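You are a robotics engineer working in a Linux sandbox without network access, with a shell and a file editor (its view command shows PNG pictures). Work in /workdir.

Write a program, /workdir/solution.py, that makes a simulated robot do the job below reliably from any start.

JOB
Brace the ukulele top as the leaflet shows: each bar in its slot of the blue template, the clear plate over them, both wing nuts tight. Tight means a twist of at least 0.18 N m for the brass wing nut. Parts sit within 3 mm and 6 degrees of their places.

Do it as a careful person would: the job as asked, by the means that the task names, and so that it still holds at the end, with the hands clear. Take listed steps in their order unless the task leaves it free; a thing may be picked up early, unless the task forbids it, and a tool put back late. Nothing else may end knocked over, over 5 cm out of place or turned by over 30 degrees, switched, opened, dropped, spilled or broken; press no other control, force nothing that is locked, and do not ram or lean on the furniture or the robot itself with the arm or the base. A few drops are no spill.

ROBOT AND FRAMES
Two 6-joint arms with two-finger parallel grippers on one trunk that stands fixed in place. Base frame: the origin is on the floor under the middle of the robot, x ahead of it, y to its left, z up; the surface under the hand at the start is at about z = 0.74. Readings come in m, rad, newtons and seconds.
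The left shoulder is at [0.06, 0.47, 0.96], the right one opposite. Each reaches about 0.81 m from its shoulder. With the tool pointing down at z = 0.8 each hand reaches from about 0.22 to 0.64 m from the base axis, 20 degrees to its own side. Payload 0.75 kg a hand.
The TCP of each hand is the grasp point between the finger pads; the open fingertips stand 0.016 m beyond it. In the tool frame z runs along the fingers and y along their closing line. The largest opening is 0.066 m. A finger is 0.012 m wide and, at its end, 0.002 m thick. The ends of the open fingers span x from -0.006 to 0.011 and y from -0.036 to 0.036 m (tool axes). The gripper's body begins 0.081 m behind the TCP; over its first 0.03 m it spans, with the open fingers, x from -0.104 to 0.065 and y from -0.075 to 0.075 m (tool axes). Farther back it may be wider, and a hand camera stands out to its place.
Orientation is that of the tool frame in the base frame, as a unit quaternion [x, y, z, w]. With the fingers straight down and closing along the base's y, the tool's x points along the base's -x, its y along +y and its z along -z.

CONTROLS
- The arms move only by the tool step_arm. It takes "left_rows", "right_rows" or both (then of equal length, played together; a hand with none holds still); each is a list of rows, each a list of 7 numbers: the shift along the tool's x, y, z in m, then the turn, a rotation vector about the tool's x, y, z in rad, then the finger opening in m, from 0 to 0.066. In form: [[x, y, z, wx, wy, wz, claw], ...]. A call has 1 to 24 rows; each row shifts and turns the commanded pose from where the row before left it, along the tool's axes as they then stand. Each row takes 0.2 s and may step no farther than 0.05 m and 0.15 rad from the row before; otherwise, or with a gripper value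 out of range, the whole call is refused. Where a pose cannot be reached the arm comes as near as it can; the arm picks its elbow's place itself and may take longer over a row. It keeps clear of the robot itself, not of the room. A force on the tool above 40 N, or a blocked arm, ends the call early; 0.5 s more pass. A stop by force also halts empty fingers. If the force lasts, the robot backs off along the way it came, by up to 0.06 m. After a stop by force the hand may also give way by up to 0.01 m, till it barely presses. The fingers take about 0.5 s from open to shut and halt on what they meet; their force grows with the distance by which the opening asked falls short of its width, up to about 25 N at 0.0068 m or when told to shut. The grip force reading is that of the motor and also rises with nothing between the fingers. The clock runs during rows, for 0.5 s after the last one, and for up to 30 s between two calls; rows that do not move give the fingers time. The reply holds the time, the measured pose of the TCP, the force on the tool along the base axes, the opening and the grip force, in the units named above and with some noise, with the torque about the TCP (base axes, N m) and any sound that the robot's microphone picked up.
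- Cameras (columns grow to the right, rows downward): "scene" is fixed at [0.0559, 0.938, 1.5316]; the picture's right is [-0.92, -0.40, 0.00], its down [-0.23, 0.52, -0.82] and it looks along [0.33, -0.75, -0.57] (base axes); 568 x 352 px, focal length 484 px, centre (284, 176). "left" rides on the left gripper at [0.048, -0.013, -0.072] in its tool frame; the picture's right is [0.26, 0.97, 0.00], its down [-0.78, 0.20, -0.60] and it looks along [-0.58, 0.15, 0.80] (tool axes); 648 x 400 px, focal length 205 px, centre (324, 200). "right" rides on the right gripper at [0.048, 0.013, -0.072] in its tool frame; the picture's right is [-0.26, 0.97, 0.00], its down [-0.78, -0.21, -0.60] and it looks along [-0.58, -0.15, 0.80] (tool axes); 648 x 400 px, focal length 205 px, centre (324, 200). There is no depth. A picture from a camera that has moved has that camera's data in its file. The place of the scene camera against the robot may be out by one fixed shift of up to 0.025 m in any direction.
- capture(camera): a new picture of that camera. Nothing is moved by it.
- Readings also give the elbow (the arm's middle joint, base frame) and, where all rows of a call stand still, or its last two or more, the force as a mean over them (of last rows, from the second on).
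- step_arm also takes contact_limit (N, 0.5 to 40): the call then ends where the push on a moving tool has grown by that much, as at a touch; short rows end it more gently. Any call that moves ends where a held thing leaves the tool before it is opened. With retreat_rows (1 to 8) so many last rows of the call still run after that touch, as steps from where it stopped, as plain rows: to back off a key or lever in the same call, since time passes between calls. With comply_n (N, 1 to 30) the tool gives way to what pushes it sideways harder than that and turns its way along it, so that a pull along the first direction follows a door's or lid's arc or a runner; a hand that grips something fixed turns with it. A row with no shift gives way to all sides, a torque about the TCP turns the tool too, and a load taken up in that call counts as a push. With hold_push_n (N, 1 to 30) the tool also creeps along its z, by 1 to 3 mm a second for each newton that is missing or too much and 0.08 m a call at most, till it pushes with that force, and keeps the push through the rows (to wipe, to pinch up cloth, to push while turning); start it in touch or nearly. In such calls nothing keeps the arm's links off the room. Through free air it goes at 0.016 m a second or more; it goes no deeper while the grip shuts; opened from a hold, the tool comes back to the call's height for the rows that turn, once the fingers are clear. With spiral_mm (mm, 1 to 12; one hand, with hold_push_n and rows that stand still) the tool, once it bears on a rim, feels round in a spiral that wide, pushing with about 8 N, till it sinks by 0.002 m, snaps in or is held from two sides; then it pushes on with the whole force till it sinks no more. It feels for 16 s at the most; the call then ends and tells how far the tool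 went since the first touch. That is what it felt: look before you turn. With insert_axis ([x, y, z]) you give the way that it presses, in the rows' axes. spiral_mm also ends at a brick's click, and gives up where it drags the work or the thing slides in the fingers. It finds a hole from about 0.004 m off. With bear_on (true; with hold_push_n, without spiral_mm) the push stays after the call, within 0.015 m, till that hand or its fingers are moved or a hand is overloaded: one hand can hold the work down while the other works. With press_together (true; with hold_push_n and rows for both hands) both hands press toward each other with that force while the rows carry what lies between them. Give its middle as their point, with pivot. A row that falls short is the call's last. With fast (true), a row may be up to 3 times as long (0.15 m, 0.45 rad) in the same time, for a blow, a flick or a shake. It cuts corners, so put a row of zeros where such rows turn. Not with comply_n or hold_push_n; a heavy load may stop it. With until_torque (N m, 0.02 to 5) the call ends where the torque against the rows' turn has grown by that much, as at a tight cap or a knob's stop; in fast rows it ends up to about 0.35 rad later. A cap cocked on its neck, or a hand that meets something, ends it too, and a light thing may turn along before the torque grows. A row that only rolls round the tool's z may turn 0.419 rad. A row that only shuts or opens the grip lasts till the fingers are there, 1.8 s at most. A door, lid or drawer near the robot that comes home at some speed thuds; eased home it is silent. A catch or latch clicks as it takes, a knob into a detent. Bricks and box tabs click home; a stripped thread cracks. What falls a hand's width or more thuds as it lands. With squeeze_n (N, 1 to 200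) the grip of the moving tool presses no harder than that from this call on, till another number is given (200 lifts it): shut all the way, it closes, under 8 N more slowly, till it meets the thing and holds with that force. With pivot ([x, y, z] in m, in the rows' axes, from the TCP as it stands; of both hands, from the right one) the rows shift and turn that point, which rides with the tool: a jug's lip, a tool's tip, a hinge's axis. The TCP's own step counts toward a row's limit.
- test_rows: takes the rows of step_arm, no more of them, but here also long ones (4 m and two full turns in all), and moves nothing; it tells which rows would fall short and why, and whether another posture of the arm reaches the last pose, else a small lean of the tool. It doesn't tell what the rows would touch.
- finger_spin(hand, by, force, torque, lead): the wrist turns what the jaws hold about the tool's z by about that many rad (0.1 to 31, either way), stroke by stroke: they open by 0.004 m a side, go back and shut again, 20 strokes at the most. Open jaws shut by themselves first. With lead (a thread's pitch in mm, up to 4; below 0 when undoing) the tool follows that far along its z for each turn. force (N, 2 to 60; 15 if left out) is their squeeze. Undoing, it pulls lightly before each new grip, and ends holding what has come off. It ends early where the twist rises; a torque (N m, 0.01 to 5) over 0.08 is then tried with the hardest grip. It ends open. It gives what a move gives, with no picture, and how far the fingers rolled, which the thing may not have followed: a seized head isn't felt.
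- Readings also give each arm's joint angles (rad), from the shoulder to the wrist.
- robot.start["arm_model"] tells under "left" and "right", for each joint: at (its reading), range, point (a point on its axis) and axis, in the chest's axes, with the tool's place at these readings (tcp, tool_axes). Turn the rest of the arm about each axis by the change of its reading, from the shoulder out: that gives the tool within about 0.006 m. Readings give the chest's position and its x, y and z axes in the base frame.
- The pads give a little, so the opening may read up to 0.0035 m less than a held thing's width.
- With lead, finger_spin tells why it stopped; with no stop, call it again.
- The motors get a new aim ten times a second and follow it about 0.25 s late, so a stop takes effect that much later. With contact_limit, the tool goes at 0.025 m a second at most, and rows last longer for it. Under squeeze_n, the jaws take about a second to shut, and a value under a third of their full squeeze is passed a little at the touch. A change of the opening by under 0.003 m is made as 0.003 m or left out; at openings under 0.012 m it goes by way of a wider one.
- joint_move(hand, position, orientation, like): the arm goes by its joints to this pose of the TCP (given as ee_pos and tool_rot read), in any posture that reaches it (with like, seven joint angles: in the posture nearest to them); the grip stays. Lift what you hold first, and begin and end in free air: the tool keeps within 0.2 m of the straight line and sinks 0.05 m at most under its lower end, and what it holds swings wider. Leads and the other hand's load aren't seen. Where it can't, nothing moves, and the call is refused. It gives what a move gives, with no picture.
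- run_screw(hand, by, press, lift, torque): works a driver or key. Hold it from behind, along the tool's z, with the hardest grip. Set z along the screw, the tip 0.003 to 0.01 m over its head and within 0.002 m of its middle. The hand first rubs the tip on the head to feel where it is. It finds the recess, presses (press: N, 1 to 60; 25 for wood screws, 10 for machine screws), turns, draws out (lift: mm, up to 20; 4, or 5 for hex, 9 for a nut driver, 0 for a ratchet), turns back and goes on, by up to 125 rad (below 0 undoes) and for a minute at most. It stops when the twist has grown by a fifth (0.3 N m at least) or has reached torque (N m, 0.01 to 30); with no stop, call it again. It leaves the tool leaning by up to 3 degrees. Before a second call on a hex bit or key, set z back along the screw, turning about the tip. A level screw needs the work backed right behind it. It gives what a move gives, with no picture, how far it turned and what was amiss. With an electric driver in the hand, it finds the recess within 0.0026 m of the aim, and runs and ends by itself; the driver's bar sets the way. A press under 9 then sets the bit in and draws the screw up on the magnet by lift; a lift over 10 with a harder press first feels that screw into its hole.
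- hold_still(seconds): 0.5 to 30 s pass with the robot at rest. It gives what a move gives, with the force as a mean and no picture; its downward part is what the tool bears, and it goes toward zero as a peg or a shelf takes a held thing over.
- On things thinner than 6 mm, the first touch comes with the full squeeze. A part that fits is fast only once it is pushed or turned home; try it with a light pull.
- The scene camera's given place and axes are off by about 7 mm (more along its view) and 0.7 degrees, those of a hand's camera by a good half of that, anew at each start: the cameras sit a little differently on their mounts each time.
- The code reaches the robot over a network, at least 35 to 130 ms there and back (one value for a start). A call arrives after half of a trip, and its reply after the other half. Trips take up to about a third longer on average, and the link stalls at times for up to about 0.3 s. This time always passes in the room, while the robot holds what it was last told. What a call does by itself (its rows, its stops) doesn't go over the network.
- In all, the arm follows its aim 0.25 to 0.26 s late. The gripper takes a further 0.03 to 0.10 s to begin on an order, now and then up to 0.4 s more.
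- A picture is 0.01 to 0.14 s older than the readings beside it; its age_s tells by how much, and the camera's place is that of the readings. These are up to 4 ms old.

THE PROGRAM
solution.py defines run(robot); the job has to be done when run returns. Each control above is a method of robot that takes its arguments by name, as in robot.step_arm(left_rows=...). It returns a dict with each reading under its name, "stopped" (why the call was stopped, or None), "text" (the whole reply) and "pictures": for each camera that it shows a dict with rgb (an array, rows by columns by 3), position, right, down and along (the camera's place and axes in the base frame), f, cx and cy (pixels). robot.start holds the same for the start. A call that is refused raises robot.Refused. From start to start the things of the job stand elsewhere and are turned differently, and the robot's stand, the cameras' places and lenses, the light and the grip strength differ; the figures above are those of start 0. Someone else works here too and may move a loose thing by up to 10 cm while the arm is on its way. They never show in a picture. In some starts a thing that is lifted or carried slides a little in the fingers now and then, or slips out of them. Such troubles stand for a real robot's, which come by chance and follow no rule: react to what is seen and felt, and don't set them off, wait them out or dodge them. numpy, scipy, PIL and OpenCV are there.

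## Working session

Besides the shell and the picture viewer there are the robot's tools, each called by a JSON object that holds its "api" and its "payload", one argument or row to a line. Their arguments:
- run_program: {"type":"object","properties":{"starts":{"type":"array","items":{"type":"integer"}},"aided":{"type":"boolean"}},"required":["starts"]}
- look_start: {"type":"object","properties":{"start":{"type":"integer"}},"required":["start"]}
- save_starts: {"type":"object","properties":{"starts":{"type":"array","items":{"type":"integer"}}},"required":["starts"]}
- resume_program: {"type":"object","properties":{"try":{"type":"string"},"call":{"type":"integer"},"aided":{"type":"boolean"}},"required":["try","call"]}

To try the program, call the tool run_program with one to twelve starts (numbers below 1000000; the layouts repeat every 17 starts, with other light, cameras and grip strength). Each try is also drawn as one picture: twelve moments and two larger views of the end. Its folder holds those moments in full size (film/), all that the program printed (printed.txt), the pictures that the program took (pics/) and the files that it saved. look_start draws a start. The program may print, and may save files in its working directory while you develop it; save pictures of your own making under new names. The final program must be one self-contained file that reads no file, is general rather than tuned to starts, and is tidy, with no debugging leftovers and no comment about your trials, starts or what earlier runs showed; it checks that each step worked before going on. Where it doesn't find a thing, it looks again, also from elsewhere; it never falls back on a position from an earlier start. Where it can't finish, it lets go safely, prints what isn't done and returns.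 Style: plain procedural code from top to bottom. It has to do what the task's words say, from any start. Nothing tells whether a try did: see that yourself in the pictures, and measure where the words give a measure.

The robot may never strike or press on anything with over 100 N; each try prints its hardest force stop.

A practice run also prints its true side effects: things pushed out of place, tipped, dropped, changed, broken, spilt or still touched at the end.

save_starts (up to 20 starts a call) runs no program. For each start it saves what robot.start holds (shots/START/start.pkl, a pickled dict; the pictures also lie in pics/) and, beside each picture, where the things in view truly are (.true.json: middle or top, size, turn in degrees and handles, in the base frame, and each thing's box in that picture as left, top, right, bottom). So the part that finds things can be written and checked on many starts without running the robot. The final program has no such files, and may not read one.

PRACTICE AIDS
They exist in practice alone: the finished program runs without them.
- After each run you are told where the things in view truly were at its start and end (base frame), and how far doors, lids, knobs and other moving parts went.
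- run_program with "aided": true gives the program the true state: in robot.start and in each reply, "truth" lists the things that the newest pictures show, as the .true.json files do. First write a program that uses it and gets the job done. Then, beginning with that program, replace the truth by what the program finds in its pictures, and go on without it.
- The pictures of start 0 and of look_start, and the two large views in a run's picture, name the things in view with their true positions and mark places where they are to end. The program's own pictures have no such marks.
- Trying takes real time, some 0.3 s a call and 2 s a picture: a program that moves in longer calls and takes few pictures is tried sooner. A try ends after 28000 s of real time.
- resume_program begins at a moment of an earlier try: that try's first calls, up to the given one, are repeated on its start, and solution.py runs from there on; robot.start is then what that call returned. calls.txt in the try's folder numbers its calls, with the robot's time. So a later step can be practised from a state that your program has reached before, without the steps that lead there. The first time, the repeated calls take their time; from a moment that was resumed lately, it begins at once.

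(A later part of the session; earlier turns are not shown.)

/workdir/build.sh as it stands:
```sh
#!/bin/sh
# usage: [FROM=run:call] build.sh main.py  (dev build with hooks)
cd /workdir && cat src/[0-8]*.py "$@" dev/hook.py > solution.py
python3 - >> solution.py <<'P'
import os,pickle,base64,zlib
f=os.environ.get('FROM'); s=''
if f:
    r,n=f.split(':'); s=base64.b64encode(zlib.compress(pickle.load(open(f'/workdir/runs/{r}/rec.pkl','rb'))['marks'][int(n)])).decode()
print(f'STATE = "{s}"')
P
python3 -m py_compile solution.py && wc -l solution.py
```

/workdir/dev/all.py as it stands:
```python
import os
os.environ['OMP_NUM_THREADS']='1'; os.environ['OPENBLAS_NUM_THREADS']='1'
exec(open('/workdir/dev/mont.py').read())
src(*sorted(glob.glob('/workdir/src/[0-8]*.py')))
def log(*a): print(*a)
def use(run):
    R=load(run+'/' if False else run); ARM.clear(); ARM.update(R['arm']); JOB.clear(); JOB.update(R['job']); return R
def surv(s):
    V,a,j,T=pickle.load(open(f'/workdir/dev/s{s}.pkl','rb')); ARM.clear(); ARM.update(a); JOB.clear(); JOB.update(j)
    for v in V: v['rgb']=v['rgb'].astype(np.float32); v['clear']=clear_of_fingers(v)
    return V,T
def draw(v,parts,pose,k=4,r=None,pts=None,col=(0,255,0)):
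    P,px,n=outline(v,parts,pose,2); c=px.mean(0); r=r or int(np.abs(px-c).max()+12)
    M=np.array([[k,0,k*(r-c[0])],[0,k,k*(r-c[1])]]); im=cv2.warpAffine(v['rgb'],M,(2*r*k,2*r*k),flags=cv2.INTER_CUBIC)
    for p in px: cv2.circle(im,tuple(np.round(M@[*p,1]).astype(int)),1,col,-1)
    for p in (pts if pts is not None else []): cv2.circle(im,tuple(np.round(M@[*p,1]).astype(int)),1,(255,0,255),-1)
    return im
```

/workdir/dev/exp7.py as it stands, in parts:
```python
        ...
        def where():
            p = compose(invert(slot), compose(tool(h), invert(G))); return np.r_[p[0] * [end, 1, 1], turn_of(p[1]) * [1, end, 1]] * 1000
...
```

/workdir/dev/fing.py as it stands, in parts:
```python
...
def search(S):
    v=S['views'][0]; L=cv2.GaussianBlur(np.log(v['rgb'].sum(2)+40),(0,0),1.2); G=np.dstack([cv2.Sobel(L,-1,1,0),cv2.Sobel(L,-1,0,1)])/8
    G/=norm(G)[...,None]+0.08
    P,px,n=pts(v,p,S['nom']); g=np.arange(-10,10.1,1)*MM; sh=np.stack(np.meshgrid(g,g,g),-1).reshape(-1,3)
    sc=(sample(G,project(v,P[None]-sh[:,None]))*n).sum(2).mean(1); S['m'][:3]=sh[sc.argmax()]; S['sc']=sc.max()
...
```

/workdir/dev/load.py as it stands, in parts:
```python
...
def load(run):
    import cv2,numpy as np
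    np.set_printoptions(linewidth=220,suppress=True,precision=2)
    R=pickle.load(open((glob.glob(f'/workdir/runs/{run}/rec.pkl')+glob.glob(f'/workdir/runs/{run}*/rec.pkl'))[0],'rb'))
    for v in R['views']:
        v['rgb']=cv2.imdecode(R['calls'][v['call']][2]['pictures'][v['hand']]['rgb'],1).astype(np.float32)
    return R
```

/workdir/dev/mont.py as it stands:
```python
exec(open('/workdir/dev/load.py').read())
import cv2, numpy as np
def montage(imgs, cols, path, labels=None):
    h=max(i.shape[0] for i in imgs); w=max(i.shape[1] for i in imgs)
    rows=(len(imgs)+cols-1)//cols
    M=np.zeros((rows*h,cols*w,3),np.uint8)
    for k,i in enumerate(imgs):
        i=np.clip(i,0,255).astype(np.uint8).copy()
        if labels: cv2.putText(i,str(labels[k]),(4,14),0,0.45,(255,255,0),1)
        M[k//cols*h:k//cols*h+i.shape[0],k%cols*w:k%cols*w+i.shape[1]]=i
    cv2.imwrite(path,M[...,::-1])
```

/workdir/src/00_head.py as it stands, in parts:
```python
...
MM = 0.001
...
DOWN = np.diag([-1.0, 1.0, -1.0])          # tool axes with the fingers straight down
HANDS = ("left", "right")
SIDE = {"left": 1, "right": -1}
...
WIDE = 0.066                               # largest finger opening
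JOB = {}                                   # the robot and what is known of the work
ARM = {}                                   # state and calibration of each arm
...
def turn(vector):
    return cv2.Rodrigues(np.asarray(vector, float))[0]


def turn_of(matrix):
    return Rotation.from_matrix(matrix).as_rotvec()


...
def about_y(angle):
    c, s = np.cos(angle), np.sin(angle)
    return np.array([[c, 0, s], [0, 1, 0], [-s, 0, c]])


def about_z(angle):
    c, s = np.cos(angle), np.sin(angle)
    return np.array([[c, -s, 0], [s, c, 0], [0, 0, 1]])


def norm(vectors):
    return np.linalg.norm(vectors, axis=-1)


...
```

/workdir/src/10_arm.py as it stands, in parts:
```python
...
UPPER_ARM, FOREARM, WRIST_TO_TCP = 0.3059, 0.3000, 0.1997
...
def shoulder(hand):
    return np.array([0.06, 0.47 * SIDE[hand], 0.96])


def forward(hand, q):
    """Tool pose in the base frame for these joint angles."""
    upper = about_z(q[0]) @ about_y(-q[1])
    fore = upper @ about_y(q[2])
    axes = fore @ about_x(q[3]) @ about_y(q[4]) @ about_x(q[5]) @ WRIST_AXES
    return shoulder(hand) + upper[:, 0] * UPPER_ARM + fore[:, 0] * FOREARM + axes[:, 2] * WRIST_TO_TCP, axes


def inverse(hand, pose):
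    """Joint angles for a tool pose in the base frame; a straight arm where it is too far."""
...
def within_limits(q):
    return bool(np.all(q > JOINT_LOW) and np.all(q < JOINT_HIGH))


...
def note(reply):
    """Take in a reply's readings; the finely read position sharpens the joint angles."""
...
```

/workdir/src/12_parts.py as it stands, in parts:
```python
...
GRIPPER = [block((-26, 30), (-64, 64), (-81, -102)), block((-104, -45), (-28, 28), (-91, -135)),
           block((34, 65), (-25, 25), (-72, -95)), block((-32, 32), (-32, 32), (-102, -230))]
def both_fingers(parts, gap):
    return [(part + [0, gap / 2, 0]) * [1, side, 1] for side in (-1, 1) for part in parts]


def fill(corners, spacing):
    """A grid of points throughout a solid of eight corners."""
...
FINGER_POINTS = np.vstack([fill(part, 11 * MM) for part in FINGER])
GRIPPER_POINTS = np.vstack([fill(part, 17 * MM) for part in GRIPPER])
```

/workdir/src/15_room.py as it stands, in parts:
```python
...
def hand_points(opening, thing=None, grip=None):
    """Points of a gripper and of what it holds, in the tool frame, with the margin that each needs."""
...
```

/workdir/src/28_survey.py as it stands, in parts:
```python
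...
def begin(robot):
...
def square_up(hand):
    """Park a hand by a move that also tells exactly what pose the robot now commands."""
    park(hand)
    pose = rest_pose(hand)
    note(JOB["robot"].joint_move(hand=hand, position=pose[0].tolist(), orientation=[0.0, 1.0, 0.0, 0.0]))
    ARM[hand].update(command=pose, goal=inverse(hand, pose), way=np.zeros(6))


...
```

```bash
cd /workdir && grep -h -E "TEXT|REFUSED|STOPPED" runs/017_start*/log.txt | grep -v "torque grew" | sed -E 's/^\[[0-9]+ [0-9]+s\] //' | sed -E 's/[0-9]+(\.[0-9]+)?/N/g' | sort | uniq -c | sort -rn | cut -c1-420 | head -30; cat > dev/t21.py <<'E'
exec(open('dev/all.py').read())
for s in sys.argv[1:]:
    R=pickle.load(open(f'/workdir/runs/{s}/rec.pkl','rb')); ARM.clear(); ARM.update(R['arm']); JOB.clear(); JOB.update(R['job'])
    np.set_printoptions(linewidth=220,suppress=True,precision=2)
    last=None
    for i,(n,k,o) in enumerate(R['calls']):
        if 'out of reach' in o.get('text',''):
            hand='left' if 'left_rows' in k else 'right'
            note(o); q=ARM[hand]['q']; p=forward(hand,q)
            print(s,i+1,hand,len(k[hand+'_rows']),'q',q,'tcp',p[0],'z',p[1][:,2],'x',p[1][:,0],'wrist',p[0]-WRIST_TO_TCP*p[1][:,2],'elbow',np.array(o[hand+'_elbow']))
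            print('    ',[l for l in o['text'].split('\n') if 'reach' in l][0][:200])
E
python3 dev/t21.py 017_start37 017_start39 017_start40 | cut -c1-260
```

```text
    554 TEXT step_arm stops so far: N
     21 TEXT step_arm right hand out of reach, approached as far as the arm can: row N (row N: the arm would meet the robot's body; short by N m and N rad)
     16 TEXT step_arm left hand out of reach, approached as far as the arm can: row N (row N: the arm would meet the robot's body; short by N m and N rad)
      2 TEXT step_arm the left forearm leant on something, up to N N
      1 TEXT step_arm the left forearm leant on something, up to N N | stops so far: N | stopped in row N (left hand): the arm was blocked; the commanded pose is now the measured one
      1 TEXT step_arm the left forearm leant on something, up to N N | stops so far: N
      1 TEXT step_arm right hand out of reach, approached as far as the arm can: row N (row N: the arm can't take that pose from this posture; short by N m and N rad)
      1 STOPPED step_arm stopped in row N (left hand): the arm was blocked; the commanded pose is now the measured one
017_start37 101 left 18 q [-0.35  1.39  2.43  0.2   0.78  0.17] tcp [0.22 0.44 0.81] z [-0.17  0.22 -0.96] x [-0.75  0.6   0.27] wrist [0.25 0.4  1.  ] elbow [0.11 0.45 1.26]
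     left hand out of reach, approached as far as the arm can: row 7 (row 7: the arm would meet the robot's body; short by 0.002 m and 0.07 rad)
017_start37 108 left 22 q [ 0.08  1.47  2.42 -0.2   0.89  1.17] tcp [0.22 0.45 0.83] z [-0.25 -0.18 -0.95] x [-0.59  0.81  0.  ] wrist [0.27 0.49 1.02] elbow [0.09 0.47 1.26]
     left hand out of reach, approached as far as the arm can: row 11 (row 11: the arm would meet the robot's body; short by 0.002 m and 0.087 rad)
017_start37 115 left 18 q [-0.37  1.39  2.42  0.2   0.79  0.15] tcp [0.22 0.44 0.81] z [-0.17  0.22 -0.96] x [-0.76  0.6   0.27] wrist [0.25 0.4  1.  ] elbow [0.11 0.45 1.26]
     left hand out of reach, approached as far as the arm can: row 7 (row 7: the arm would meet the robot's body; short by 0.003 m and 0.087 rad)
017_start37 122 left 13 q [-0.37  1.38  2.43  0.19  0.79  0.04] tcp [0.22 0.44 0.81] z [-0.19  0.22 -0.96] x [-0.82  0.5   0.27] wrist [0.25 0.39 1.  ] elbow [0.11 0.45 1.26]
     left hand out of reach, approached as far as the arm can: row 5 (row 5: the arm would meet the robot's body; short by 0.003 m and 0.07 rad)
017_start37 275 left 21 q [ 0.03  1.51  2.44 -0.17  0.86  1.18] tcp [0.22 0.45 0.83] z [-0.21 -0.14 -0.97] x [-0.53  0.85 -0.01] wrist [0.26 0.48 1.02] elbow [0.08 0.47 1.26]
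     left hand out of reach, approached as far as the arm can: row 11 (row 11: the arm would meet the robot's body; short by 0.001 m and 0.052 rad)
017_start37 290 left 14 q [-0.3   1.42  2.44  0.16  0.78  0.28] tcp [0.22 0.44 0.81] z [-0.17  0.17 -0.97] x [-0.75  0.62  0.24] wrist [0.25 0.41 1.01] elbow [0.1  0.46 1.26]
     left hand out of reach, approached as far as the arm can: row 6 (row 6: the arm would meet the robot's body; short by 0.003 m and 0.122 rad)
017_start37 305 left 23 q [ 0.03  1.46  2.42 -0.15  0.9   0.87] tcp [0.21 0.45 0.83] z [-0.27 -0.12 -0.95] x [-0.73  0.67  0.12] wrist [0.27 0.48 1.02] elbow [0.1  0.47 1.26]
     left hand out of reach, approached as far as the arm can: row 9 (row 9: the arm would meet the robot's body; short by 0.002 m and 0.087 rad)
017_start37 320 left 18 q [-0.33  1.41  2.44  0.16  0.79  0.15] tcp [0.22 0.44 0.81] z [-0.18  0.18 -0.97] x [-0.8   0.54  0.25] wrist [0.25 0.4  1.01] elbow [0.11 0.46 1.26]
     left hand out of reach, approached as far as the arm can: row 6 (row 6: the arm would meet the robot's body; short by 0.003 m and 0.07 rad)
017_start37 587 left 20 q [-1.43  0.57  0.92  0.46  1.49 -0.26] tcp [ 0.22 -0.01  0.85] z [ 0.41  0.29 -0.87] x [-0.33  0.93  0.15] wrist [ 0.14 -0.06  1.02] elbow [0.1  0.22 1.13]
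     left hand out of reach, approached as far as the arm can: row 19 (row 19: the arm would meet the robot's body; short by 0.019 m and 0.035 rad)
017_start37 588 left 3 q [-1.44  0.57  0.9   0.47  1.49 -0.27] tcp [ 0.21 -0.01  0.85] z [ 0.42  0.26 -0.87] x [-0.33  0.94  0.13] wrist [ 0.13 -0.07  1.03] elbow [0.09 0.22 1.13]
     left hand out of reach, approached as far as the arm can: row 2 (row 2: the arm would meet the robot's body; short by 0.018 m and 0.035 rad)
017_start37 589 left 3 q [-1.45  0.57  0.89  0.48  1.49 -0.28] tcp [ 0.21 -0.02  0.86] z [ 0.43  0.25 -0.87] x [-0.32  0.94  0.11] wrist [ 0.12 -0.07  1.03] elbow [0.09 0.21 1.13]
     left hand out of reach, approached as far as the arm can: row 2 (row 2: the arm would meet the robot's body; short by 0.019 m and 0.035 rad)
017_start37 590 left 3 q [-1.46  0.57  0.89  0.48  1.48 -0.28] tcp [ 0.21 -0.02  0.86] z [ 0.44  0.24 -0.87] x [-0.31  0.94  0.11] wrist [ 0.12 -0.07  1.03] elbow [0.09 0.21 1.12]
     left hand out of reach, approached as far as the arm can: row 2 (row 2: the arm would meet the robot's body; short by 0.02 m and 0.035 rad)
017_start39 810 right 2 q [ 0.73  0.77  1.35 -0.03  0.99 -0.52] tcp [ 0.41 -0.16  0.81] z [ 0.01 -0.02 -1.  ] x [-0.3  -0.95  0.02] wrist [ 0.41 -0.16  1.01] elbow [ 0.22 -0.32  1.17]
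     right hand out of reach, approached as far as the arm can: row 1 (row 1: the arm can't take that pose from this posture; short by 0.0 m and 0.07 rad)
017_start39 846 right 5 q [ 1.29  0.83  2.17 -1.79  1.08  1.36] tcp [ 0.32 -0.2   0.81] z [ 0.91  0.05 -0.42] x [ 0.04 -1.   -0.03] wrist [ 0.14 -0.21  0.89] elbow [ 0.12 -0.27  1.19]
     right hand out of reach, approached as far as the arm can: row 4 (row 4: the arm would meet the robot's body; short by 0.016 m and 0.0 rad)
017_start39 850 right 5 q [ 1.29  0.83  2.18 -1.8   1.08  1.36] tcp [ 0.32 -0.19  0.81] z [ 0.91  0.06 -0.42] x [ 0.05 -1.   -0.03] wrist [ 0.13 -0.21  0.89] elbow [ 0.12 -0.27  1.19]
     right hand out of reach, approached as far as the arm can: row 4 (row 4: the arm would meet the robot's body; short by 0.02 m and 0.0 rad)
017_start39 854 right 5 q [ 1.3   0.83  2.17 -1.79  1.07  1.35] tcp [ 0.31 -0.19  0.81] z [ 0.9   0.06 -0.42] x [ 0.05 -1.   -0.02] wrist [ 0.13 -0.21  0.89] elbow [ 0.11 -0.27  1.19]
     right hand out of reach, approached as far as the arm can: row 4 (row 4: the arm would meet the robot's body; short by 0.021 m and 0.0 rad)
017_start39 858 right 5 q [ 1.3   0.84  2.18 -1.8   1.07  1.36] tcp [ 0.31 -0.19  0.81] z [ 0.9   0.06 -0.42] x [ 0.05 -1.   -0.03] wrist [ 0.13 -0.21  0.89] elbow [ 0.11 -0.27  1.19]
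     right hand out of reach, approached as far as the arm can: row 4 (row 4: the arm would meet the robot's body; short by 0.019 m and 0.0 rad)
017_start39 862 right 5 q [ 1.3   0.84  2.17 -1.79  1.07  1.35] tcp [ 0.31 -0.19  0.81] z [ 0.9   0.05 -0.42] x [ 0.05 -1.   -0.03] wrist [ 0.13 -0.21  0.9 ] elbow [ 0.11 -0.27  1.19]
     right hand out of reach, approached as far as the arm can: row 4 (row 4: the arm would meet the robot's body; short by 0.02 m and 0.0 rad)
017_start40 182 right 14 q [ 0.86  0.95  1.75  0.23  1.31 -0.24] tcp [ 0.22 -0.22  0.83] z [-0.49 -0.23 -0.84] x [-0.43 -0.77  0.47] wrist [ 0.31 -0.18  0.99] elbow [ 0.18 -0.34  1.21]
     right hand out of reach, approached as far as the arm can: row 3 (row 3: the arm would meet the robot's body; short by 0.005 m and 0.052 rad)
017_start40 187 right 14 q [ 0.9   0.99  1.76  0.19  1.29 -0.18] tcp [ 0.21 -0.22  0.83] z [-0.43 -0.25 -0.87] x [-0.45 -0.77  0.44] wrist [ 0.3  -0.17  1.01] elbow [ 0.17 -0.34  1.22]
     right hand out of reach, approached as far as the arm can: row 4 (row 4: the arm would meet the robot's body; short by 0.011 m and 0.122 rad)
017_start40 192 right 14 q [ 0.89  0.99  1.77  0.19  1.29 -0.19] tcp [ 0.21 -0.22  0.83] z [-0.43 -0.24 -0.87] x [-0.45 -0.78  0.44] wrist [ 0.3  -0.17  1.01] elbow [ 0.17 -0.34  1.22]
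     right hand out of reach, approached as far as the arm can: row 4 (row 4: the arm would meet the robot's body; short by 0.01 m and 0.122 rad)
017_start40 197 right 14 q [ 0.9   0.99  1.76  0.19  1.3  -0.18] tcp [ 0.21 -0.22  0.83] z [-0.43 -0.25 -0.86] x [-0.45 -0.77  0.45] wrist [ 0.3  -0.17  1.01] elbow [ 0.17 -0.34  1.21]
     right hand out of reach, approached as far as the arm can: row 4 (row 4: the arm would meet the robot's body; short by 0.01 m and 0.122 rad)
017_start40 228 left 15 q [-1.17  1.32  2.23  0.55  0.63 -0.81] tcp [0.22 0.24 0.83] z [ 0.32  0.03 -0.95] x [-0.66  0.72 -0.2 ] wrist [0.16 0.23 1.02] elbow [0.09 0.4  1.26]
     left hand out of reach, approached as far as the arm can: row 12 (row 12: the arm would meet the robot's body; short by 0.003 m and 0.035 rad)
017_start40 233 left 15 q [-1.19  1.35  2.26  0.59  0.59 -0.86] tcp [0.22 0.23 0.83] z [ 0.34 -0.02 -0.94] x [-0.64  0.72 -0.25] wrist [0.15 0.24 1.02] elbow [0.09 0.41 1.26]
     left hand out of reach, approached as far as the arm can: row 13 (row 13: the arm would meet the robot's body; short by 0.018 m and 0.105 rad)
017_start40 238 left 15 q [-1.2   1.37  2.27  0.61  0.58 -0.88] tcp [0.22 0.23 0.84] z [ 0.35 -0.04 -0.94] x [-0.64  0.72 -0.27] wrist [0.15 0.24 1.02] elbow [0.08 0.41 1.26]
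     left hand out of reach, approached as far as the arm can: row 13 (row 13: the arm would meet the robot's body; short by 0.015 m and 0.087 rad)
017_start40 243 left 15 q [-1.18  1.35  2.26  0.58  0.6  -0.84] tcp [0.22 0.24 0.83] z [ 0.34 -0.01 -0.94] x [-0.65  0.72 -0.24] wrist [0.16 0.24 1.02] elbow [0.09 0.41 1.26]
     left hand out of reach, approached as far as the arm can: row 13 (row 13: the arm would meet the robot's body; short by 0.017 m and 0.105 rad)
017_start40 268 right 14 q [ 0.89  0.98  1.76  0.2   1.29 -0.2 ] tcp [ 0.21 -0.22  0.83] z [-0.44 -0.24 -0.86] x [-0.44 -0.78  0.44] wrist [ 0.3  -0.17  1.  ] elbow [ 0.17 -0.34  1.21]
     right hand out of reach, approached as far as the arm can: row 4 (row 4: the arm would meet the robot's body; short by 0.01 m and 0.122 rad)
017_start40 289 right 14 q [ 0.89  0.99  1.77  0.19  1.29 -0.18] tcp [ 0.21 -0.22  0.83] z [-0.43 -0.24 -0.87] x [-0.46 -0.77  0.44] wrist [ 0.3  -0.17  1.01] elbow [ 0.16 -0.34  1.22]
     right hand out of reach, approached as far as the arm can: row 4 (row 4: the arm would meet the robot's body; short by 0.01 m and 0.122 rad)
017_start40 310 right 14 q [ 0.89  0.99  1.77  0.2   1.29 -0.2 ] tcp [ 0.21 -0.22  0.83] z [-0.44 -0.24 -0.87] x [-0.45 -0.78  0.44] wrist [ 0.3  -0.17  1.01] elbow [ 0.17 -0.34  1.22]
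     right hand out of reach, approached as far as the arm can: row 4 (row 4: the arm would meet the robot's body; short by 0.01 m and 0.122 rad)
017_start40 335 right 14 q [ 0.88  0.98  1.76  0.21  1.29 -0.21] tcp [ 0.21 -0.22  0.83] z [-0.45 -0.24 -0.86] x [-0.45 -0.78  0.44] wrist [ 0.3  -0.17  1.  ] elbow [ 0.17 -0.34  1.22]
     right hand out of reach, approached as far as the arm can: row 4 (row 4: the arm would meet the robot's body; short by 0.01 m and 0.122 rad)
017_start40 417 right 11 q [ 1.26  0.92  1.66 -0.4   1.12  0.48] tcp [ 0.24 -0.15  0.82] z [ 0.26 -0.34 -0.9 ] x [-0.55 -0.82  0.15] wrist [ 0.18 -0.08  1.  ] elbow [ 0.12 -0.29  1.2 ]
     right hand out of reach, approached as far as the arm can: row 10 (row 10: the arm would meet the robot's body; short by 0.007 m and 0.07 rad)
017_start40 422 right 11 q [ 1.24  0.93  1.66 -0.36  1.11  0.45] tcp [ 0.23 -0.15  0.82] z [ 0.22 -0.33 -0.92] x [-0.56 -0.82  0.16] wrist [ 0.19 -0.09  1.  ] elbow [ 0.12 -0.3   1.2 ]
     right hand out of reach, approached as far as the arm can: row 10 (row 10: the arm would meet the robot's body; short by 0.009 m and 0.087 rad)
017_start40 427 right 11 q [ 1.25  0.92  1.66 -0.38  1.11  0.46] tcp [ 0.24 -0.15  0.82] z [ 0.24 -0.33 -0.91] x [-0.55 -0.82  0.15] wrist [ 0.19 -0.08  1.  ] elbow [ 0.12 -0.29  1.2 ]
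     right hand out of reach, approached as far as the arm can: row 10 (row 10: the arm would meet the robot's body; short by 0.008 m and 0.07 rad)
017_start40 432 right 11 q [ 1.25  0.92  1.66 -0.37  1.12  0.45] tcp [ 0.23 -0.15  0.82] z [ 0.23 -0.33 -0.91] x [-0.55 -0.82  0.16] wrist [ 0.19 -0.08  1.  ] elbow [ 0.12 -0.29  1.2 ]
     right hand out of reach, approached as far as the arm can: row 10 (row 10: the arm would meet the robot's body; short by 0.01 m and 0.087 rad)
017_start40 438 right 11 q [ 1.27  0.92  1.66 -0.39  1.12  0.48] tcp [ 0.23 -0.15  0.82] z [ 0.26 -0.33 -0.91] x [-0.55 -0.82  0.14] wrist [ 0.18 -0.08  1.  ] elbow [ 0.12 -0.29  1.2 ]
     right hand out of reach, approached as far as the arm can: row 10 (row 10: the arm would meet the robot's body; short by 0.006 m and 0.052 rad)
017_start40 443 right 11 q [ 1.24  0.92  1.66 -0.36  1.12  0.44] tcp [ 0.23 -0.15  0.82] z [ 0.22 -0.33 -0.92] x [-0.55 -0.82  0.17] wrist [ 0.19 -0.09  1.  ] elbow [ 0.12 -0.3   1.2 ]
     right hand out of reach, approached as far as the arm can: row 10 (row 10: the arm would meet the robot's body; short by 0.011 m and 0.105 rad)
017_start40 448 right 11 q [ 1.25  0.92  1.67 -0.38  1.11  0.47] tcp [ 0.23 -0.15  0.82] z [ 0.24 -0.33 -0.91] x [-0.56 -0.82  0.15] wrist [ 0.19 -0.08  1.  ] elbow [ 0.12 -0.29  1.2 ]
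     right hand out of reach, approached as far as the arm can: row 10 (row 10: the arm would meet the robot's body; short by 0.008 m and 0.07 rad)
017_start40 453 right 11 q [ 1.25  0.92  1.67 -0.37  1.11  0.46] tcp [ 0.24 -0.15  0.82] z [ 0.23 -0.33 -0.92] x [-0.56 -0.82  0.15] wrist [ 0.19 -0.09  1.  ] elbow [ 0.12 -0.29  1.2 ]
     right hand out of reach, approached as far as the arm can: row 10 (row 10: the arm would meet the robot's body; short by 0.009 m and 0.087 rad)
```

View /workdir/runs/017_start37/film.png

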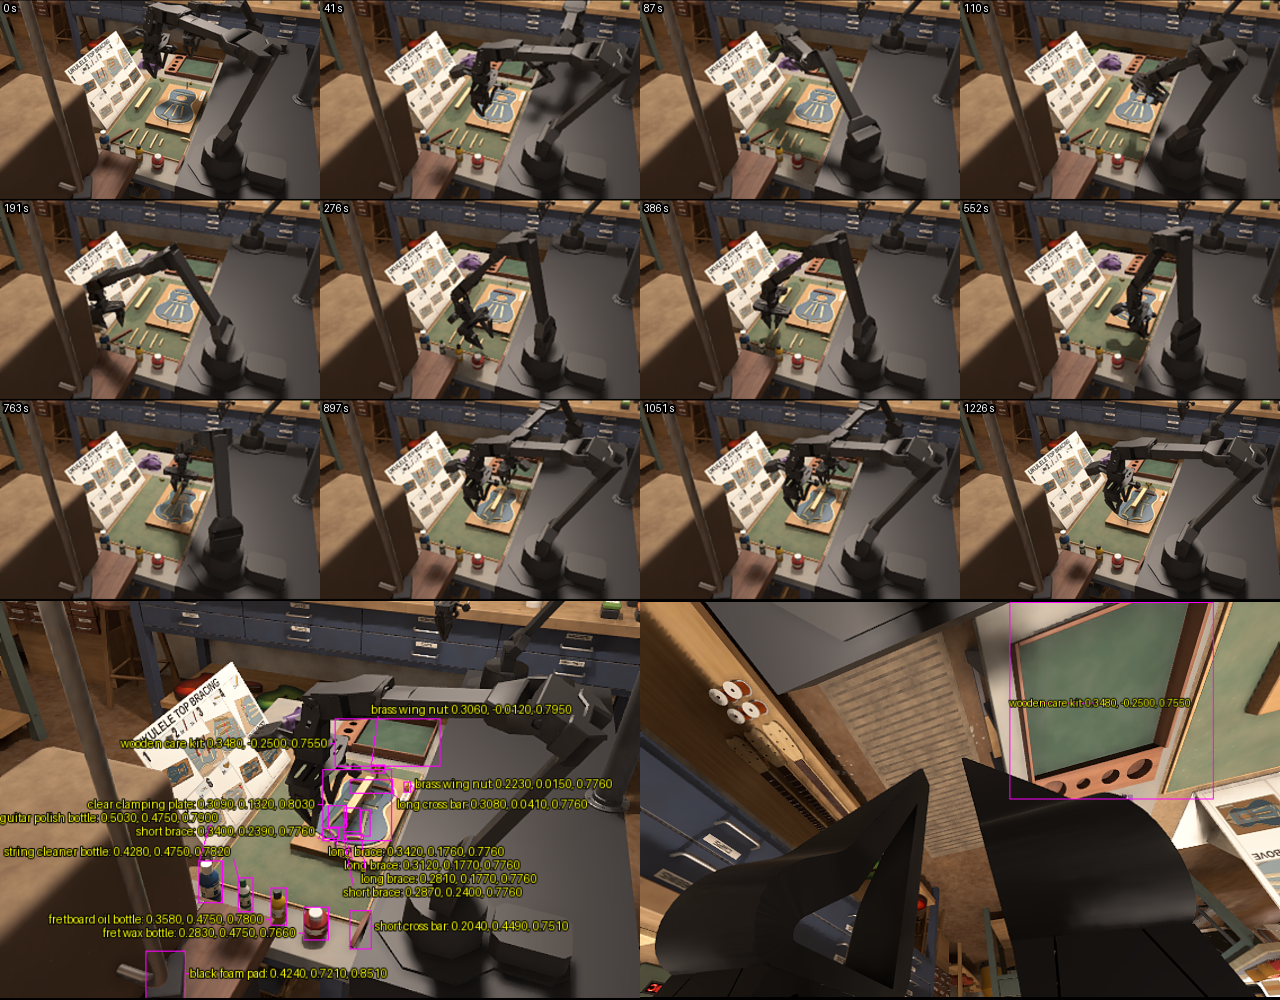

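```bash
cd /workdir && grep -l test_rows runs/*/calls.txt | head; grep -h -A3 test_rows runs/*/calls.txt | head -20 | cut -c1-300; ls runs/017_start37/film; python3 - <<'E'
import pickle
s=pickle.load(open('/workdir/shots/15/start.pkl','rb'))
print([k for k in s]); print(s['arm_model']['left']); print(s['text'][:1500])
E
```

```text
00_0s.png
01_41s.png
02_87s.png
03_110s.png
04_191s.png
05_276s.png
06_386s.png
07_552s.png
08_763s.png
09_897s.png
10_1051s.png
11_1226s.png
['stopped', 'text', 'clock', 'left_ee_pos', 'left_tool_rot', 'left_ft_force', 'left_torque', 'left_finger_gap', 'left_gripper_force', 'left_joint angles', 'left_elbow', 'right_ee_pos', 'right_tool_rot', 'right_ft_force', 'right_torque', 'right_finger_gap', 'right_gripper_force', 'right_joint angles', 'right_elbow', 'chest position', 'chest axes', 'pictures', 'arm_model']
{'at': [0.69237, 0.05864, 0.0, 1.50378, -0.00122, 1.59593, 0.68766], 'range': [[-3.05433, 3.05433], [-1.81514, 1.22173], [0.0, 0.0], [0.03491, 3.10669], [-3.05433, 3.05433], [-1.8326, 2.19911], [-3.05433, 3.05433]], 'point': [[0.06, 0.47, -0.0481], [0.06, 0.47, 0.0], [0.06, 0.47, 0.0], [0.1193, 0.4208, 0.296], [0.2732, 0.2932, 0.2977], [0.3502, 0.2293, 0.2985], [0.3489, 0.2305, 0.1938]], 'axis': [[0.0, 0.0, -1.0], [0.6384, 0.7697, 0.0], [0.0, 0.0, 0.0], [0.6384, 0.7697, 0.0], [-0.7697, 0.6383, -0.0084], [0.6384, 0.7697, 0.0012], [0.0121, -0.0116, 0.9999]], 'slides': [False, False, False, False, False, False, False], 'tcp': [0.3478, 0.2316, 0.0988], 'tool_axes': [[-0.9999, 0.0039, 0.0114], [0.0041, 0.9999, 0.0115], [-0.0114, 0.0116, -0.9999]]}
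clock: 0.0
left_ee_pos: [0.3481, 0.2316, 1.0588]
left_tool_rot: [0.002, 1.0, 0.006, -0.006]
left_ft_force: [-0.5, -0.1, -0.1]
left_torque: [0.0, 0.01, -0.03]
left_finger_gap: 0.066
left_gripper_force: 0.0
left_joint angles: [0.693, 0.059, 0.0, 1.504, -0.002, 1.595, 0.688]
left_elbow: [0.1191, 0.421, 1.2559]
right_ee_pos: [0.3512, -0.016, 0.9628]
right_tool_rot: [-0.003, 1.0, -0.008, -0.004]
right_ft_force: [-0.8, 0.6, 0.2]
right_torque: [-0.05, 0.02, 0.0]
right_finger_gap: 0.066
right_gripper_force: 0.1
right_joint angles: [1.0, 0.728, 0.0, 0.784, 0.0, 1.649, 0.995]
right_elbow: [0.1919, -0.2649, 1.1439]
chest position: [0.0, 0.0001, 0.9599]
chest axes: [[1.0, -0.0002, 0.0], [0.0002, 1.0, 0.0], [0.0, 0.0, 1.0]]
```

```bash
cd /workdir && cat > dev/exp10.py <<'E'


def run(robot):
    begin(robot)
    rng = np.random.default_rng(int(abs(robot.start["right_ee_pos"][1]) * 1e6))
    for hand in HANDS:
        square_up(hand)
    out = []
    t0 = time.time()
    for hand in HANDS:
        home = np.array([0.36, 0.25 * SIDE[hand], 0.95]), DOWN
        note(robot.joint_move(hand=hand, position=home[0].tolist(), orientation=[0.0, 1.0, 0.0, 0.0]))
        q0 = inverse(hand, home)
        n = 0
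        while n < 260:
            p = np.array([rng.uniform(0.15, 0.34), SIDE[hand] * rng.uniform(-0.15, 0.52), rng.uniform(0.745, 0.80) if rng.random() < 0.6 else rng.uniform(0.8, 1.0)])
            a = rng.uniform(0, 6.3)
            axes = turn(np.array([np.cos(a), np.sin(a), 0]) * rng.uniform(0, 1.15)) @ about_z(rng.uniform(0, 6.3)) @ DOWN
            q = inverse(hand, (p, axes))
            if not within_limits(q): continue
            n += 1
            gap = float(rng.choice([0.066, 0.02]))
            rows, poses, cur = [], [], home
            for share in np.r_[np.linspace(0, 0.7, 7)[1:], np.linspace(0.7, 1, 19)[1:]]:
                qq = q0 + share * (q - q0)
                end = forward(hand, qq)
                rows.append([*map(float, cur[1].T @ (end[0] - cur[0])), *map(float, turn_of(cur[1].T @ end[1])), gap]); cur = end; poses.append(qq)
            try:
                r = robot.r.test_rows(**{hand + "_rows": rows})
                out.append((hand, gap, np.array(poses), r["text"]))
            except robot.Refused as e:
                out.append((hand, gap, np.array(poses), "REFUSED " + str(e)))
            if time.time() - t0 > 250 * (1 + (hand == "right")): break
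        square_up(hand)
    pickle.dump(out, open("probe.pkl", "wb"))
    print(len(out), time.time() - t0)
E
./build.sh dev/exp10.py
```

```text
2085 solution.py
```

{"api": "run_program", "payload": {
  "starts": [3,10],
  "aided": true
}}

```text
start 3: the program ran to its end; ended at 90 s after 530 calls; force stops 0; side effects: none; picture: runs/018_start3/film.png
truly, at the start (base frame, m): long cross bar middle [0.477, 0.391, 0.753], turned -118.0 degrees; short cross bar middle [0.205, 0.449, 0.751], turned -95.0 degrees; long brace middle [0.428, 0.373, 0.753], turned -90.0 degrees; long brace middle [0.383, 0.373, 0.753], turned -90.0 degrees; long brace middle [0.338, 0.373, 0.753], turned -90.0 degrees; short brace middle [0.222, 0.323, 0.753], turned 179.0 degrees; short brace middle [0.308, 0.371, 0.753], turned 89.0 degrees; clear clamping plate middle [0.488, 0.135, 0.76], turned -90.0 degrees; brass wing nut middle [0.466, -0.06, 0.755], turned -11.0 degrees; brass wing nut middle [0.313, -0.085, 0.755], turned -93.0 degrees; bracing jig middle [0.313, 0.135, 0.777], turned -90.0 degrees; green job board middle [0.373, 0.165, 0.743], turned -90.0 degrees; fretboard oil bottle middle [0.358, 0.475, 0.78], turned -90.0 degrees; wooden care kit middle [0.348, -0.25, 0.755], turned -90.0 degrees; fret wax bottle middle [0.283, 0.475, 0.766], turned -90.0 degrees; string cleaner bottle middle [0.428, 0.475, 0.782], turned -90.0 degrees
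truly, at the end (base frame, m): long cross bar middle [0.477, 0.391, 0.753], turned -118.0 degrees; short cross bar middle [0.205, 0.449, 0.751], turned -95.0 degrees; long brace middle [0.428, 0.373, 0.753], turned -90.0 degrees; long brace middle [0.383, 0.373, 0.753], turned -90.0 degrees; long brace middle [0.338, 0.373, 0.753], turned -90.0 degrees; short brace middle [0.222, 0.323, 0.753], turned 179.0 degrees; short brace middle [0.308, 0.371, 0.753], turned 89.0 degrees; clear clamping plate middle [0.488, 0.135, 0.76], turned -90.0 degrees; brass wing nut middle [0.466, -0.06, 0.755], turned -11.0 degrees; brass wing nut middle [0.313, -0.085, 0.755], turned -93.0 degrees; fret wax bottle middle [0.283, 0.475, 0.766], turned -90.0 degrees; fretboard oil bottle middle [0.358, 0.475, 0.78], turned -90.0 degrees; string cleaner bottle middle [0.428, 0.475, 0.782], turned -90.0 degrees; guitar polish bottle middle [0.503, 0.475, 0.79], turned -90.0 degrees; wooden care kit middle [0.348, -0.25, 0.755], turned -90.0 degrees; black foam pad middle [0.424, 0.721, 0.851]
520 227.43839716911316

start 10: the program ran to its end; ended at 72 s after 530 calls; force stops 0; side effects: none; picture: runs/018_start10/film.png
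truly, at the start (base frame, m): long cross bar middle [0.518, 0.373, 0.753], turned -90.0 degrees; short cross bar middle [0.473, 0.373, 0.753], turned -90.0 degrees; long brace middle [0.428, 0.373, 0.753], turned -90.0 degrees; long brace middle [0.305, 0.372, 0.753], turned -103.0 degrees; long brace middle [0.338, 0.373, 0.753], turned -90.0 degrees; clear clamping plate middle [0.488, 0.135, 0.76], turned -90.0 degrees; brass wing nut middle [0.255, -0.098, 0.755], turned -114.0 degrees; brass wing nut middle [0.442, -0.094, 0.755], turned 91.0 degrees; bracing jig middle [0.313, 0.135, 0.777], turned -90.0 degrees; fretboard oil bottle middle [0.358, 0.475, 0.78], turned -90.0 degrees; string cleaner bottle middle [0.428, 0.475, 0.782], turned -90.0 degrees; green job board middle [0.373, 0.165, 0.743], turned -90.0 degrees; guitar polish bottle middle [0.503, 0.475, 0.79], turned -90.0 degrees; fret wax bottle middle [0.283, 0.475, 0.766], turned -90.0 degrees; black foam pad middle [0.424, 0.721, 0.851]; wooden care kit middle [0.348, -0.25, 0.755], turned -90.0 degrees
truly, at the end (base frame, m): long cross bar middle [0.518, 0.373, 0.753], turned -90.0 degrees; short cross bar middle [0.473, 0.373, 0.753], turned -90.0 degrees; long brace middle [0.428, 0.373, 0.753], turned -90.0 degrees; long brace middle [0.305, 0.372, 0.753], turned -103.0 degrees; long brace middle [0.338, 0.373, 0.753], turned -90.0 degrees; clear clamping plate middle [0.488, 0.135, 0.76], turned -90.0 degrees; brass wing nut middle [0.255, -0.098, 0.755], turned -114.0 degrees; brass wing nut middle [0.442, -0.094, 0.755], turned 91.0 degrees; fret wax bottle middle [0.283, 0.475, 0.766], turned -90.0 degrees; fretboard oil bottle middle [0.358, 0.475, 0.78], turned -90.0 degrees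; string cleaner bottle middle [0.428, 0.475, 0.782], turned -90.0 degrees; guitar polish bottle middle [0.503, 0.475, 0.79], turned -90.0 degrees; wooden care kit middle [0.348, -0.25, 0.755], turned -90.0 degrees; black foam pad middle [0.424, 0.721, 0.851]; bracing jig middle [0.313, 0.135, 0.777], turned -90.0 degrees; green job board middle [0.373, 0.165, 0.743], turned -90.0 degrees
520 213.67574000358582
```

```bash
cd /workdir && python3 - <<'E'
import pickle,re,collections
O=pickle.load(open('runs/018_start3/probe.pkl','rb'))+pickle.load(open('runs/018_start10/probe.pkl','rb'))
c=collections.Counter(re.sub(r'\d+(\.\d+)?','N',re.sub(r'(\d+, )+','',o[3]))[:150] for o in O)
for k,v in c.most_common(12): print(v,k)
for o in [o for o in O if 'body' in o[3]][:3]: print(o[3])
E
```

```text
726 every row is in reach
168 left hand would fall short: row N (row N: the arm would meet the robot's body; short by N m and N rad; no clear posture reaches the last pose from her
144 right hand would fall short: row N (row N: the arm would meet the robot's body; short by N m and N rad; no clear posture reaches the last pose from he
1 left hand would fall short: row N (row N: the arm would meet the robot's body; short by N m and N rad; another posture of the arm reaches the last pos
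1 right hand would fall short: row N (row N: the arm would meet the robot's body; short by N m and N rad; another posture of the arm reaches the last po
left hand would fall short: row 9, 10, 11, 12, 13, 14, 15, 16, 17, 18, 19, 20, 21, 22, 23, 24 (row 9: the arm would meet the robot's body; short by 0.003 m and 0.07 rad; no clear posture reaches the last pose from here)
left hand would fall short: row 6, 7, 8, 9, 10, 11, 12, 13, 14, 15, 16, 17, 18, 19, 20, 21, 22, 23, 24 (row 6: the arm would meet the robot's body; short by 0.011 m and 0.175 rad; no clear posture reaches the last pose from here; it does with the tool turned by [-0.192, 0.384, 0.297] rad about the base axes)
left hand would fall short: row 24 (row 24: the arm would meet the robot's body; short by 0.004 m and 0.035 rad; no clear posture reaches the last pose from here; it does with the tool turned by [0.175, 0.192, 0.0] rad about the base axes)
```

```bash
cd /workdir && cat > dev/t22.py <<'E'
exec(open('dev/all.py').read())
import re
from scipy.optimize import minimize
O=pickle.load(open('runs/018_start3/probe.pkl','rb'))+pickle.load(open('runs/018_start10/probe.pkl','rb'))
D=[]
for hand,gap,Q,t in O:
    m=re.search(r'short: row (\d+)',t); k=int(m[1])-1 if m else 24
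    for i in ([23] if k==24 else [k-1,k]):
        if i>=0:
            p=forward(hand,Q[i]); el=shoulder(hand)+(about_z(Q[i][0])@about_y(-Q[i][1]))[:,0]*UPPER_ARM
            D.append((p[0],p[1],i==k,gap,el,SIDE[hand]))
P=np.array([d[0] for d in D]);A=np.array([d[1] for d in D]);Y=np.array([d[2] for d in D]);G=np.array([d[3] for d in D]);EL=np.array([d[4] for d in D]);S=np.array([d[5] for d in D])
print(len(D),Y.sum())
def sd(pts,X,Z):
    o=np.stack([pts[...,0]-X,pts[...,2]-Z],-1); return norm(np.maximum(o,0))+np.minimum(o.max(-1),0)
if __name__=='__main__':
  cloud=hand_points(WIDE)[0][::3]
  W=P[:,None]+np.einsum('nij,kj->nki',A,cloud)
  best=[]
  for X in np.arange(0.10,0.22,0.01):
    for Z in np.arange(0.78,0.9,0.01):
        d=sd(W,X,Z).min(1)
        ths=np.arange(-0.01,0.08,0.002); e=[((d<t)!=Y).sum() for t in ths]
        best.append((min(e),X,Z,ths[np.argmin(e)]))
  print(np.array(sorted(best)[:8]).tolist())
  def model(x,K):
    c=x[2:].reshape(K,4); W=P[:,None]+np.einsum('nij,kj->nki',A,c[:,:3]); return sd(W,x[0],x[1])-c[:,3]
  def loss(x,K):
    d=-0.002*np.log(np.exp(-model(x,K)/0.002).sum(1)); m=np.where(Y,-d,d)/0.002
    return np.log1p(np.logaddexp(0,-m)).sum()
  for init in ([[0,0,-0.02,0.04],[0,0,-0.1,0.06],[0,0,-0.2,0.05]],[[0,0,-0.02,0.04],[0,0,-0.1,0.06],[0,0,-0.2,0.05],[-0.07,0,-0.11,0.04],[0.05,0,-0.08,0.03]],[[0,0,0.0,0.03],[0,0,-0.05,0.04],[0,0.04,-0.09,0.04],[0,-0.04,-0.09,0.04],[0,0,-0.2,0.05],[-0.07,0,-0.11,0.04],[0.05,0,-0.08,0.03]]):
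    K=len(init); r=minimize(lambda x:loss(x*0.01,K),np.r_[0.17,0.84,np.ravel(init)]*100,method='L-BFGS-B'); x=r.x*0.01
    d=model(x,K).min(1); np.set_printoptions(precision=3,suppress=True)
    print(K,r.fun,((d<0)!=Y).sum(),x[:2]); print(x[2:].reshape(K,4)); print('worst fails',np.sort(d[Y])[-6:],'worst ok',np.sort(d[~Y])[:6])
E
python3 dev/t22.py
```

```text
1354 314
[[195.0, 0.16999999999999998, 0.8300000000000001, 0.008000000000000002], [195.0, 0.17999999999999997, 0.8300000000000001, 0.0], [195.0, 0.18999999999999995, 0.8400000000000001, -0.01], [197.0, 0.15999999999999998, 0.8300000000000001, 0.018000000000000002], [197.0, 0.17999999999999997, 0.8400000000000001, -0.002], [206.0, 0.14999999999999997, 0.8200000000000001, 0.027999999999999997], [206.0, 0.15999999999999998, 0.8200000000000001, 0.018000000000000002], [210.0, 0.13999999999999999, 0.8200000000000001, 0.038]]
3 413.21731203811015 260 [0.191 0.842]
[[-0.003  0.001 -0.027  0.033]
 [-0.012  0.001 -0.099  0.056]
 [-0.008  0.019 -0.211  0.032]]
worst fails [0.021 0.027 0.027 0.029 0.032 0.057] worst ok [-0.033 -0.032 -0.031 -0.03  -0.029 -0.028]
5 372.2395310811352 235 [0.18  0.834]
[[-0.003  0.001 -0.025  0.044]
 [-0.004  0.001 -0.088  0.063]
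 [ 2.016  2.517 -2.291 -1.928]
 [-0.084 -0.001 -0.111  0.026]
 [-3.222 -0.171 -0.234 -3.944]]
worst fails [0.01  0.012 0.015 0.029 0.031 0.053] worst ok [-0.033 -0.031 -0.031 -0.03  -0.029 -0.028]
7 234.5703959708942 148 [0.17  0.831]
[[ 0.002 -0.033 -0.002  0.019]
 [ 0.002  0.032  0.005  0.018]
 [ 0.001  0.037 -0.052  0.038]
 [ 0.002 -0.04  -0.056  0.037]
 [ 0.004  0.003 -0.153  0.041]
 [-0.084 -0.001 -0.116  0.035]
 [ 0.053 -0.001 -0.081  0.016]]
worst fails [0.022 0.023 0.027 0.029 0.034 0.059] worst ok [-0.008 -0.007 -0.007 -0.006 -0.006 -0.005]
```

```bash
cd /workdir && cat > dev/t23.py <<'E'
__name__='x'
exec(open('dev/t22.py').read())
np.set_printoptions(precision=3,suppress=True,linewidth=200)
def cl(gap): 
    return np.vstack(both_fingers([FINGER_POINTS],gap)),GRIPPER_POINTS
def W(c): return P[:,None]+np.einsum('nij,kj->nki',A,c)
Wf={g:W(cl(g)[0]) for g in (0.066,0.02,0.0,0.08)}; Wg=[W(fill(p,17*MM)) for p in GRIPPER]
for mode in ('wide','row','zero',0.08):
  best=[]
  for X in np.arange(0.15,0.2,0.005):
    for Z in np.arange(0.81,0.85,0.005):
        f={g:sd(w,X,Z).min(1) for g,w in Wf.items()}
        df=f[0.066] if mode=='wide' else np.where(G>0.03,f[0.066],f[0.02]) if mode=='row' else f[0.0] if mode=='zero' else f[0.08]
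        dg=np.min([sd(w,X,Z).min(1) for w in Wg],0)
        for t1 in np.arange(-0.01,0.03,0.002):
            for t2 in np.arange(-0.01,0.03,0.002):
                best.append(((((df<t1)|(dg<t2))!=Y).sum(),X,Z,t1,t2))
  print(mode,np.array(sorted(best)[:3]))
X,Z=0.17,0.83
df=sd(Wf[0.066],X,Z).min(1); dg=np.array([sd(w,X,Z).min(1) for w in Wg]).T
wr=P-WRIST_TO_TCP*A[:,:,2]; fa=sd(wr[:,None]+(EL-wr)[:,None]*np.linspace(0,1,10)[:,None],X,Z).min(1)
m=np.minimum(df,dg.min(1))
for i in np.argsort(-m*Y)[:25]: print(S[i],G[i],P[i],A[i][:,2],'f',round(df[i],3),dg[i],'fa',round(fa[i],3),wr[i])
print(np.sort(m[~Y])[:40]); print(np.sort(m[Y])[::-1][:100:4])
E
python3 dev/t23.py
```

```text
1354 314
wide [[122.      0.17    0.83    0.006   0.   ]
 [124.      0.17    0.83    0.006  -0.002]
 [125.      0.17    0.83    0.006   0.002]]
row [[199.      0.17    0.83    0.006   0.   ]
 [200.      0.17    0.83    0.006   0.002]
 [200.      0.18    0.84   -0.004  -0.01 ]]
zero [[251.      0.18    0.83    0.01   -0.002]
 [252.      0.18    0.835   0.006  -0.006]
 [253.      0.175   0.83    0.014   0.   ]]
0.08 [[154.      0.17    0.83    0.002   0.   ]
 [155.      0.18    0.84   -0.008  -0.01 ]
 [156.      0.17    0.83    0.002  -0.002]]
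1 0.02 [0.177 0.451 0.909] [-0.543  0.266 -0.797] f 0.06 [0.139 0.179 0.123 0.159] fa 0.264 [0.286 0.398 1.068]
-1 0.02 [ 0.191 -0.455  0.884] [-0.621 -0.043 -0.783] f 0.041 [0.135 0.149 0.125 0.156] fa 0.256 [ 0.315 -0.447  1.041]
1 0.02 [0.235 0.417 0.769] [-0.298 -0.554 -0.777] f 0.046 [0.053 0.027 0.114 0.061] fa 0.157 [0.295 0.527 0.925]
1 0.02 [0.282 0.392 0.788] [ 0.083 -0.603 -0.794] f 0.063 [0.059 0.027 0.129 0.068] fa 0.151 [0.265 0.513 0.947]
-1 0.02 [ 0.205 -0.433  0.776] [-0.463  0.634 -0.619] f 0.021 [0.039 0.019 0.094 0.049] fa 0.145 [ 0.298 -0.56   0.899]
1 0.066 [0.207 0.48  0.848] [-0.35  -0.474 -0.808] f 0.017 [0.09  0.062 0.111 0.106] fa 0.209 [0.277 0.574 1.01 ]
-1 0.02 [0.277 0.041 0.822] [ 0.601 -0.163 -0.782] f 0.019 [0.016 0.053 0.054 0.054] fa 0.148 [0.157 0.074 0.978]
-1 0.02 [ 0.25  -0.291  0.767] [ 0.01  -0.396 -0.918] f 0.02 [0.016 0.052 0.057 0.051] fa 0.144 [ 0.248 -0.212  0.951]
-1 0.02 [ 0.203 -0.464  0.852] [-0.142 -0.203 -0.969] f 0.015 [0.102 0.097 0.11  0.121] fa 0.224 [ 0.231 -0.423  1.045]
-1 0.02 [ 0.236 -0.377  0.749] [-0.171 -0.394 -0.903] f 0.012 [0.012 0.024 0.066 0.045] fa 0.141 [ 0.271 -0.298  0.929]
-1 0.02 [ 0.253 -0.199  0.802] [ 0.288 -0.442 -0.85 ] f 0.01 [0.01  0.043 0.052 0.045] fa 0.144 [ 0.196 -0.111  0.972]
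1 0.066 [0.252 0.049 0.773] [ 0.146  0.12  -0.982] f 0.01 [0.015 0.055 0.039 0.051] fa 0.149 [0.223 0.025 0.969]
-1 0.066 [ 0.274 -0.118  0.803] [ 0.497  0.184 -0.848] f 0.018 [0.01  0.056 0.047 0.046] fa 0.142 [ 0.174 -0.155  0.972]
-1 0.02 [0.295 0.05  0.839] [ 0.84  -0.004 -0.542] f 0.034 [0.009 0.051 0.045 0.041] fa 0.117 [0.127 0.051 0.947]
1 0.066 [0.27  0.344 0.769] [ 0.287  0.182 -0.941] f 0.018 [0.009 0.02  0.069 0.039] fa 0.134 [0.213 0.307 0.956]
-1 0.066 [ 0.335 -0.059  0.84 ] [ 0.741  0.144 -0.656] f 0.097 [0.081 0.009 0.147 0.078] fa 0.142 [ 0.187 -0.088  0.971]
1 0.066 [0.267 0.044 0.818] [ 0.578  0.007 -0.816] f 0.009 [0.015 0.037 0.054 0.051] fa 0.151 [0.151 0.042 0.981]
1 0.066 [0.231 0.342 0.751] [-0.216  0.226 -0.95 ] f 0.008 [0.018 0.048 0.061 0.055] fa 0.152 [0.274 0.297 0.941]
-1 0.02 [ 0.216 -0.083  0.806] [ 0.002 -0.011 -1.   ] f 0.008 [0.057 0.066 0.08  0.078] fa 0.181 [ 0.216 -0.081  1.006]
1 0.066 [0.294 0.096 0.774] [ 0.617 -0.013 -0.787] f 0.032 [0.008 0.023 0.049 0.027] fa 0.101 [0.17  0.099 0.931]
1 0.02 [0.238 0.219 0.76 ] [-0.003  0.001 -1.   ] f 0.008 [0.012 0.046 0.042 0.048] fa 0.147 [0.239 0.219 0.959]
1 0.066 [ 0.268 -0.069  0.792] [ 0.419 -0.022 -0.908] f 0.012 [0.008 0.01  0.074 0.039] fa 0.144 [ 0.185 -0.064  0.973]
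1 0.02 [0.33  0.451 0.783] [ 0.445  0.554 -0.704] f 0.101 [0.092 0.008 0.152 0.073] fa 0.117 [0.241 0.34  0.923]
1 0.066 [0.231 0.208 0.799] [-0.004 -0.007 -1.   ] f 0.008 [0.05  0.06  0.076 0.073] fa 0.179 [0.232 0.209 0.998]
-1 0.02 [ 0.225 -0.375  0.758] [-0.305  0.673 -0.674] f 0.008 [0.014 0.031 0.063 0.048] fa 0.132 [ 0.286 -0.509  0.893]
[-0.006 -0.004 -0.004 -0.004 -0.003 -0.003 -0.003 -0.003 -0.002 -0.002 -0.002 -0.001 -0.001 -0.001 -0.001 -0.001 -0.001 -0.001 -0.001 -0.001 -0.001 -0.001  0.     0.     0.     0.     0.001  0.001
  0.001  0.001  0.001  0.001  0.001  0.001  0.001  0.002  0.002  0.002  0.002  0.002]
[0.06  0.019 0.015 0.01  0.009 0.008 0.008 0.007 0.007 0.007 0.007 0.006 0.006 0.006 0.006 0.006 0.006 0.006 0.005 0.005 0.005 0.005 0.005 0.005 0.005]
```

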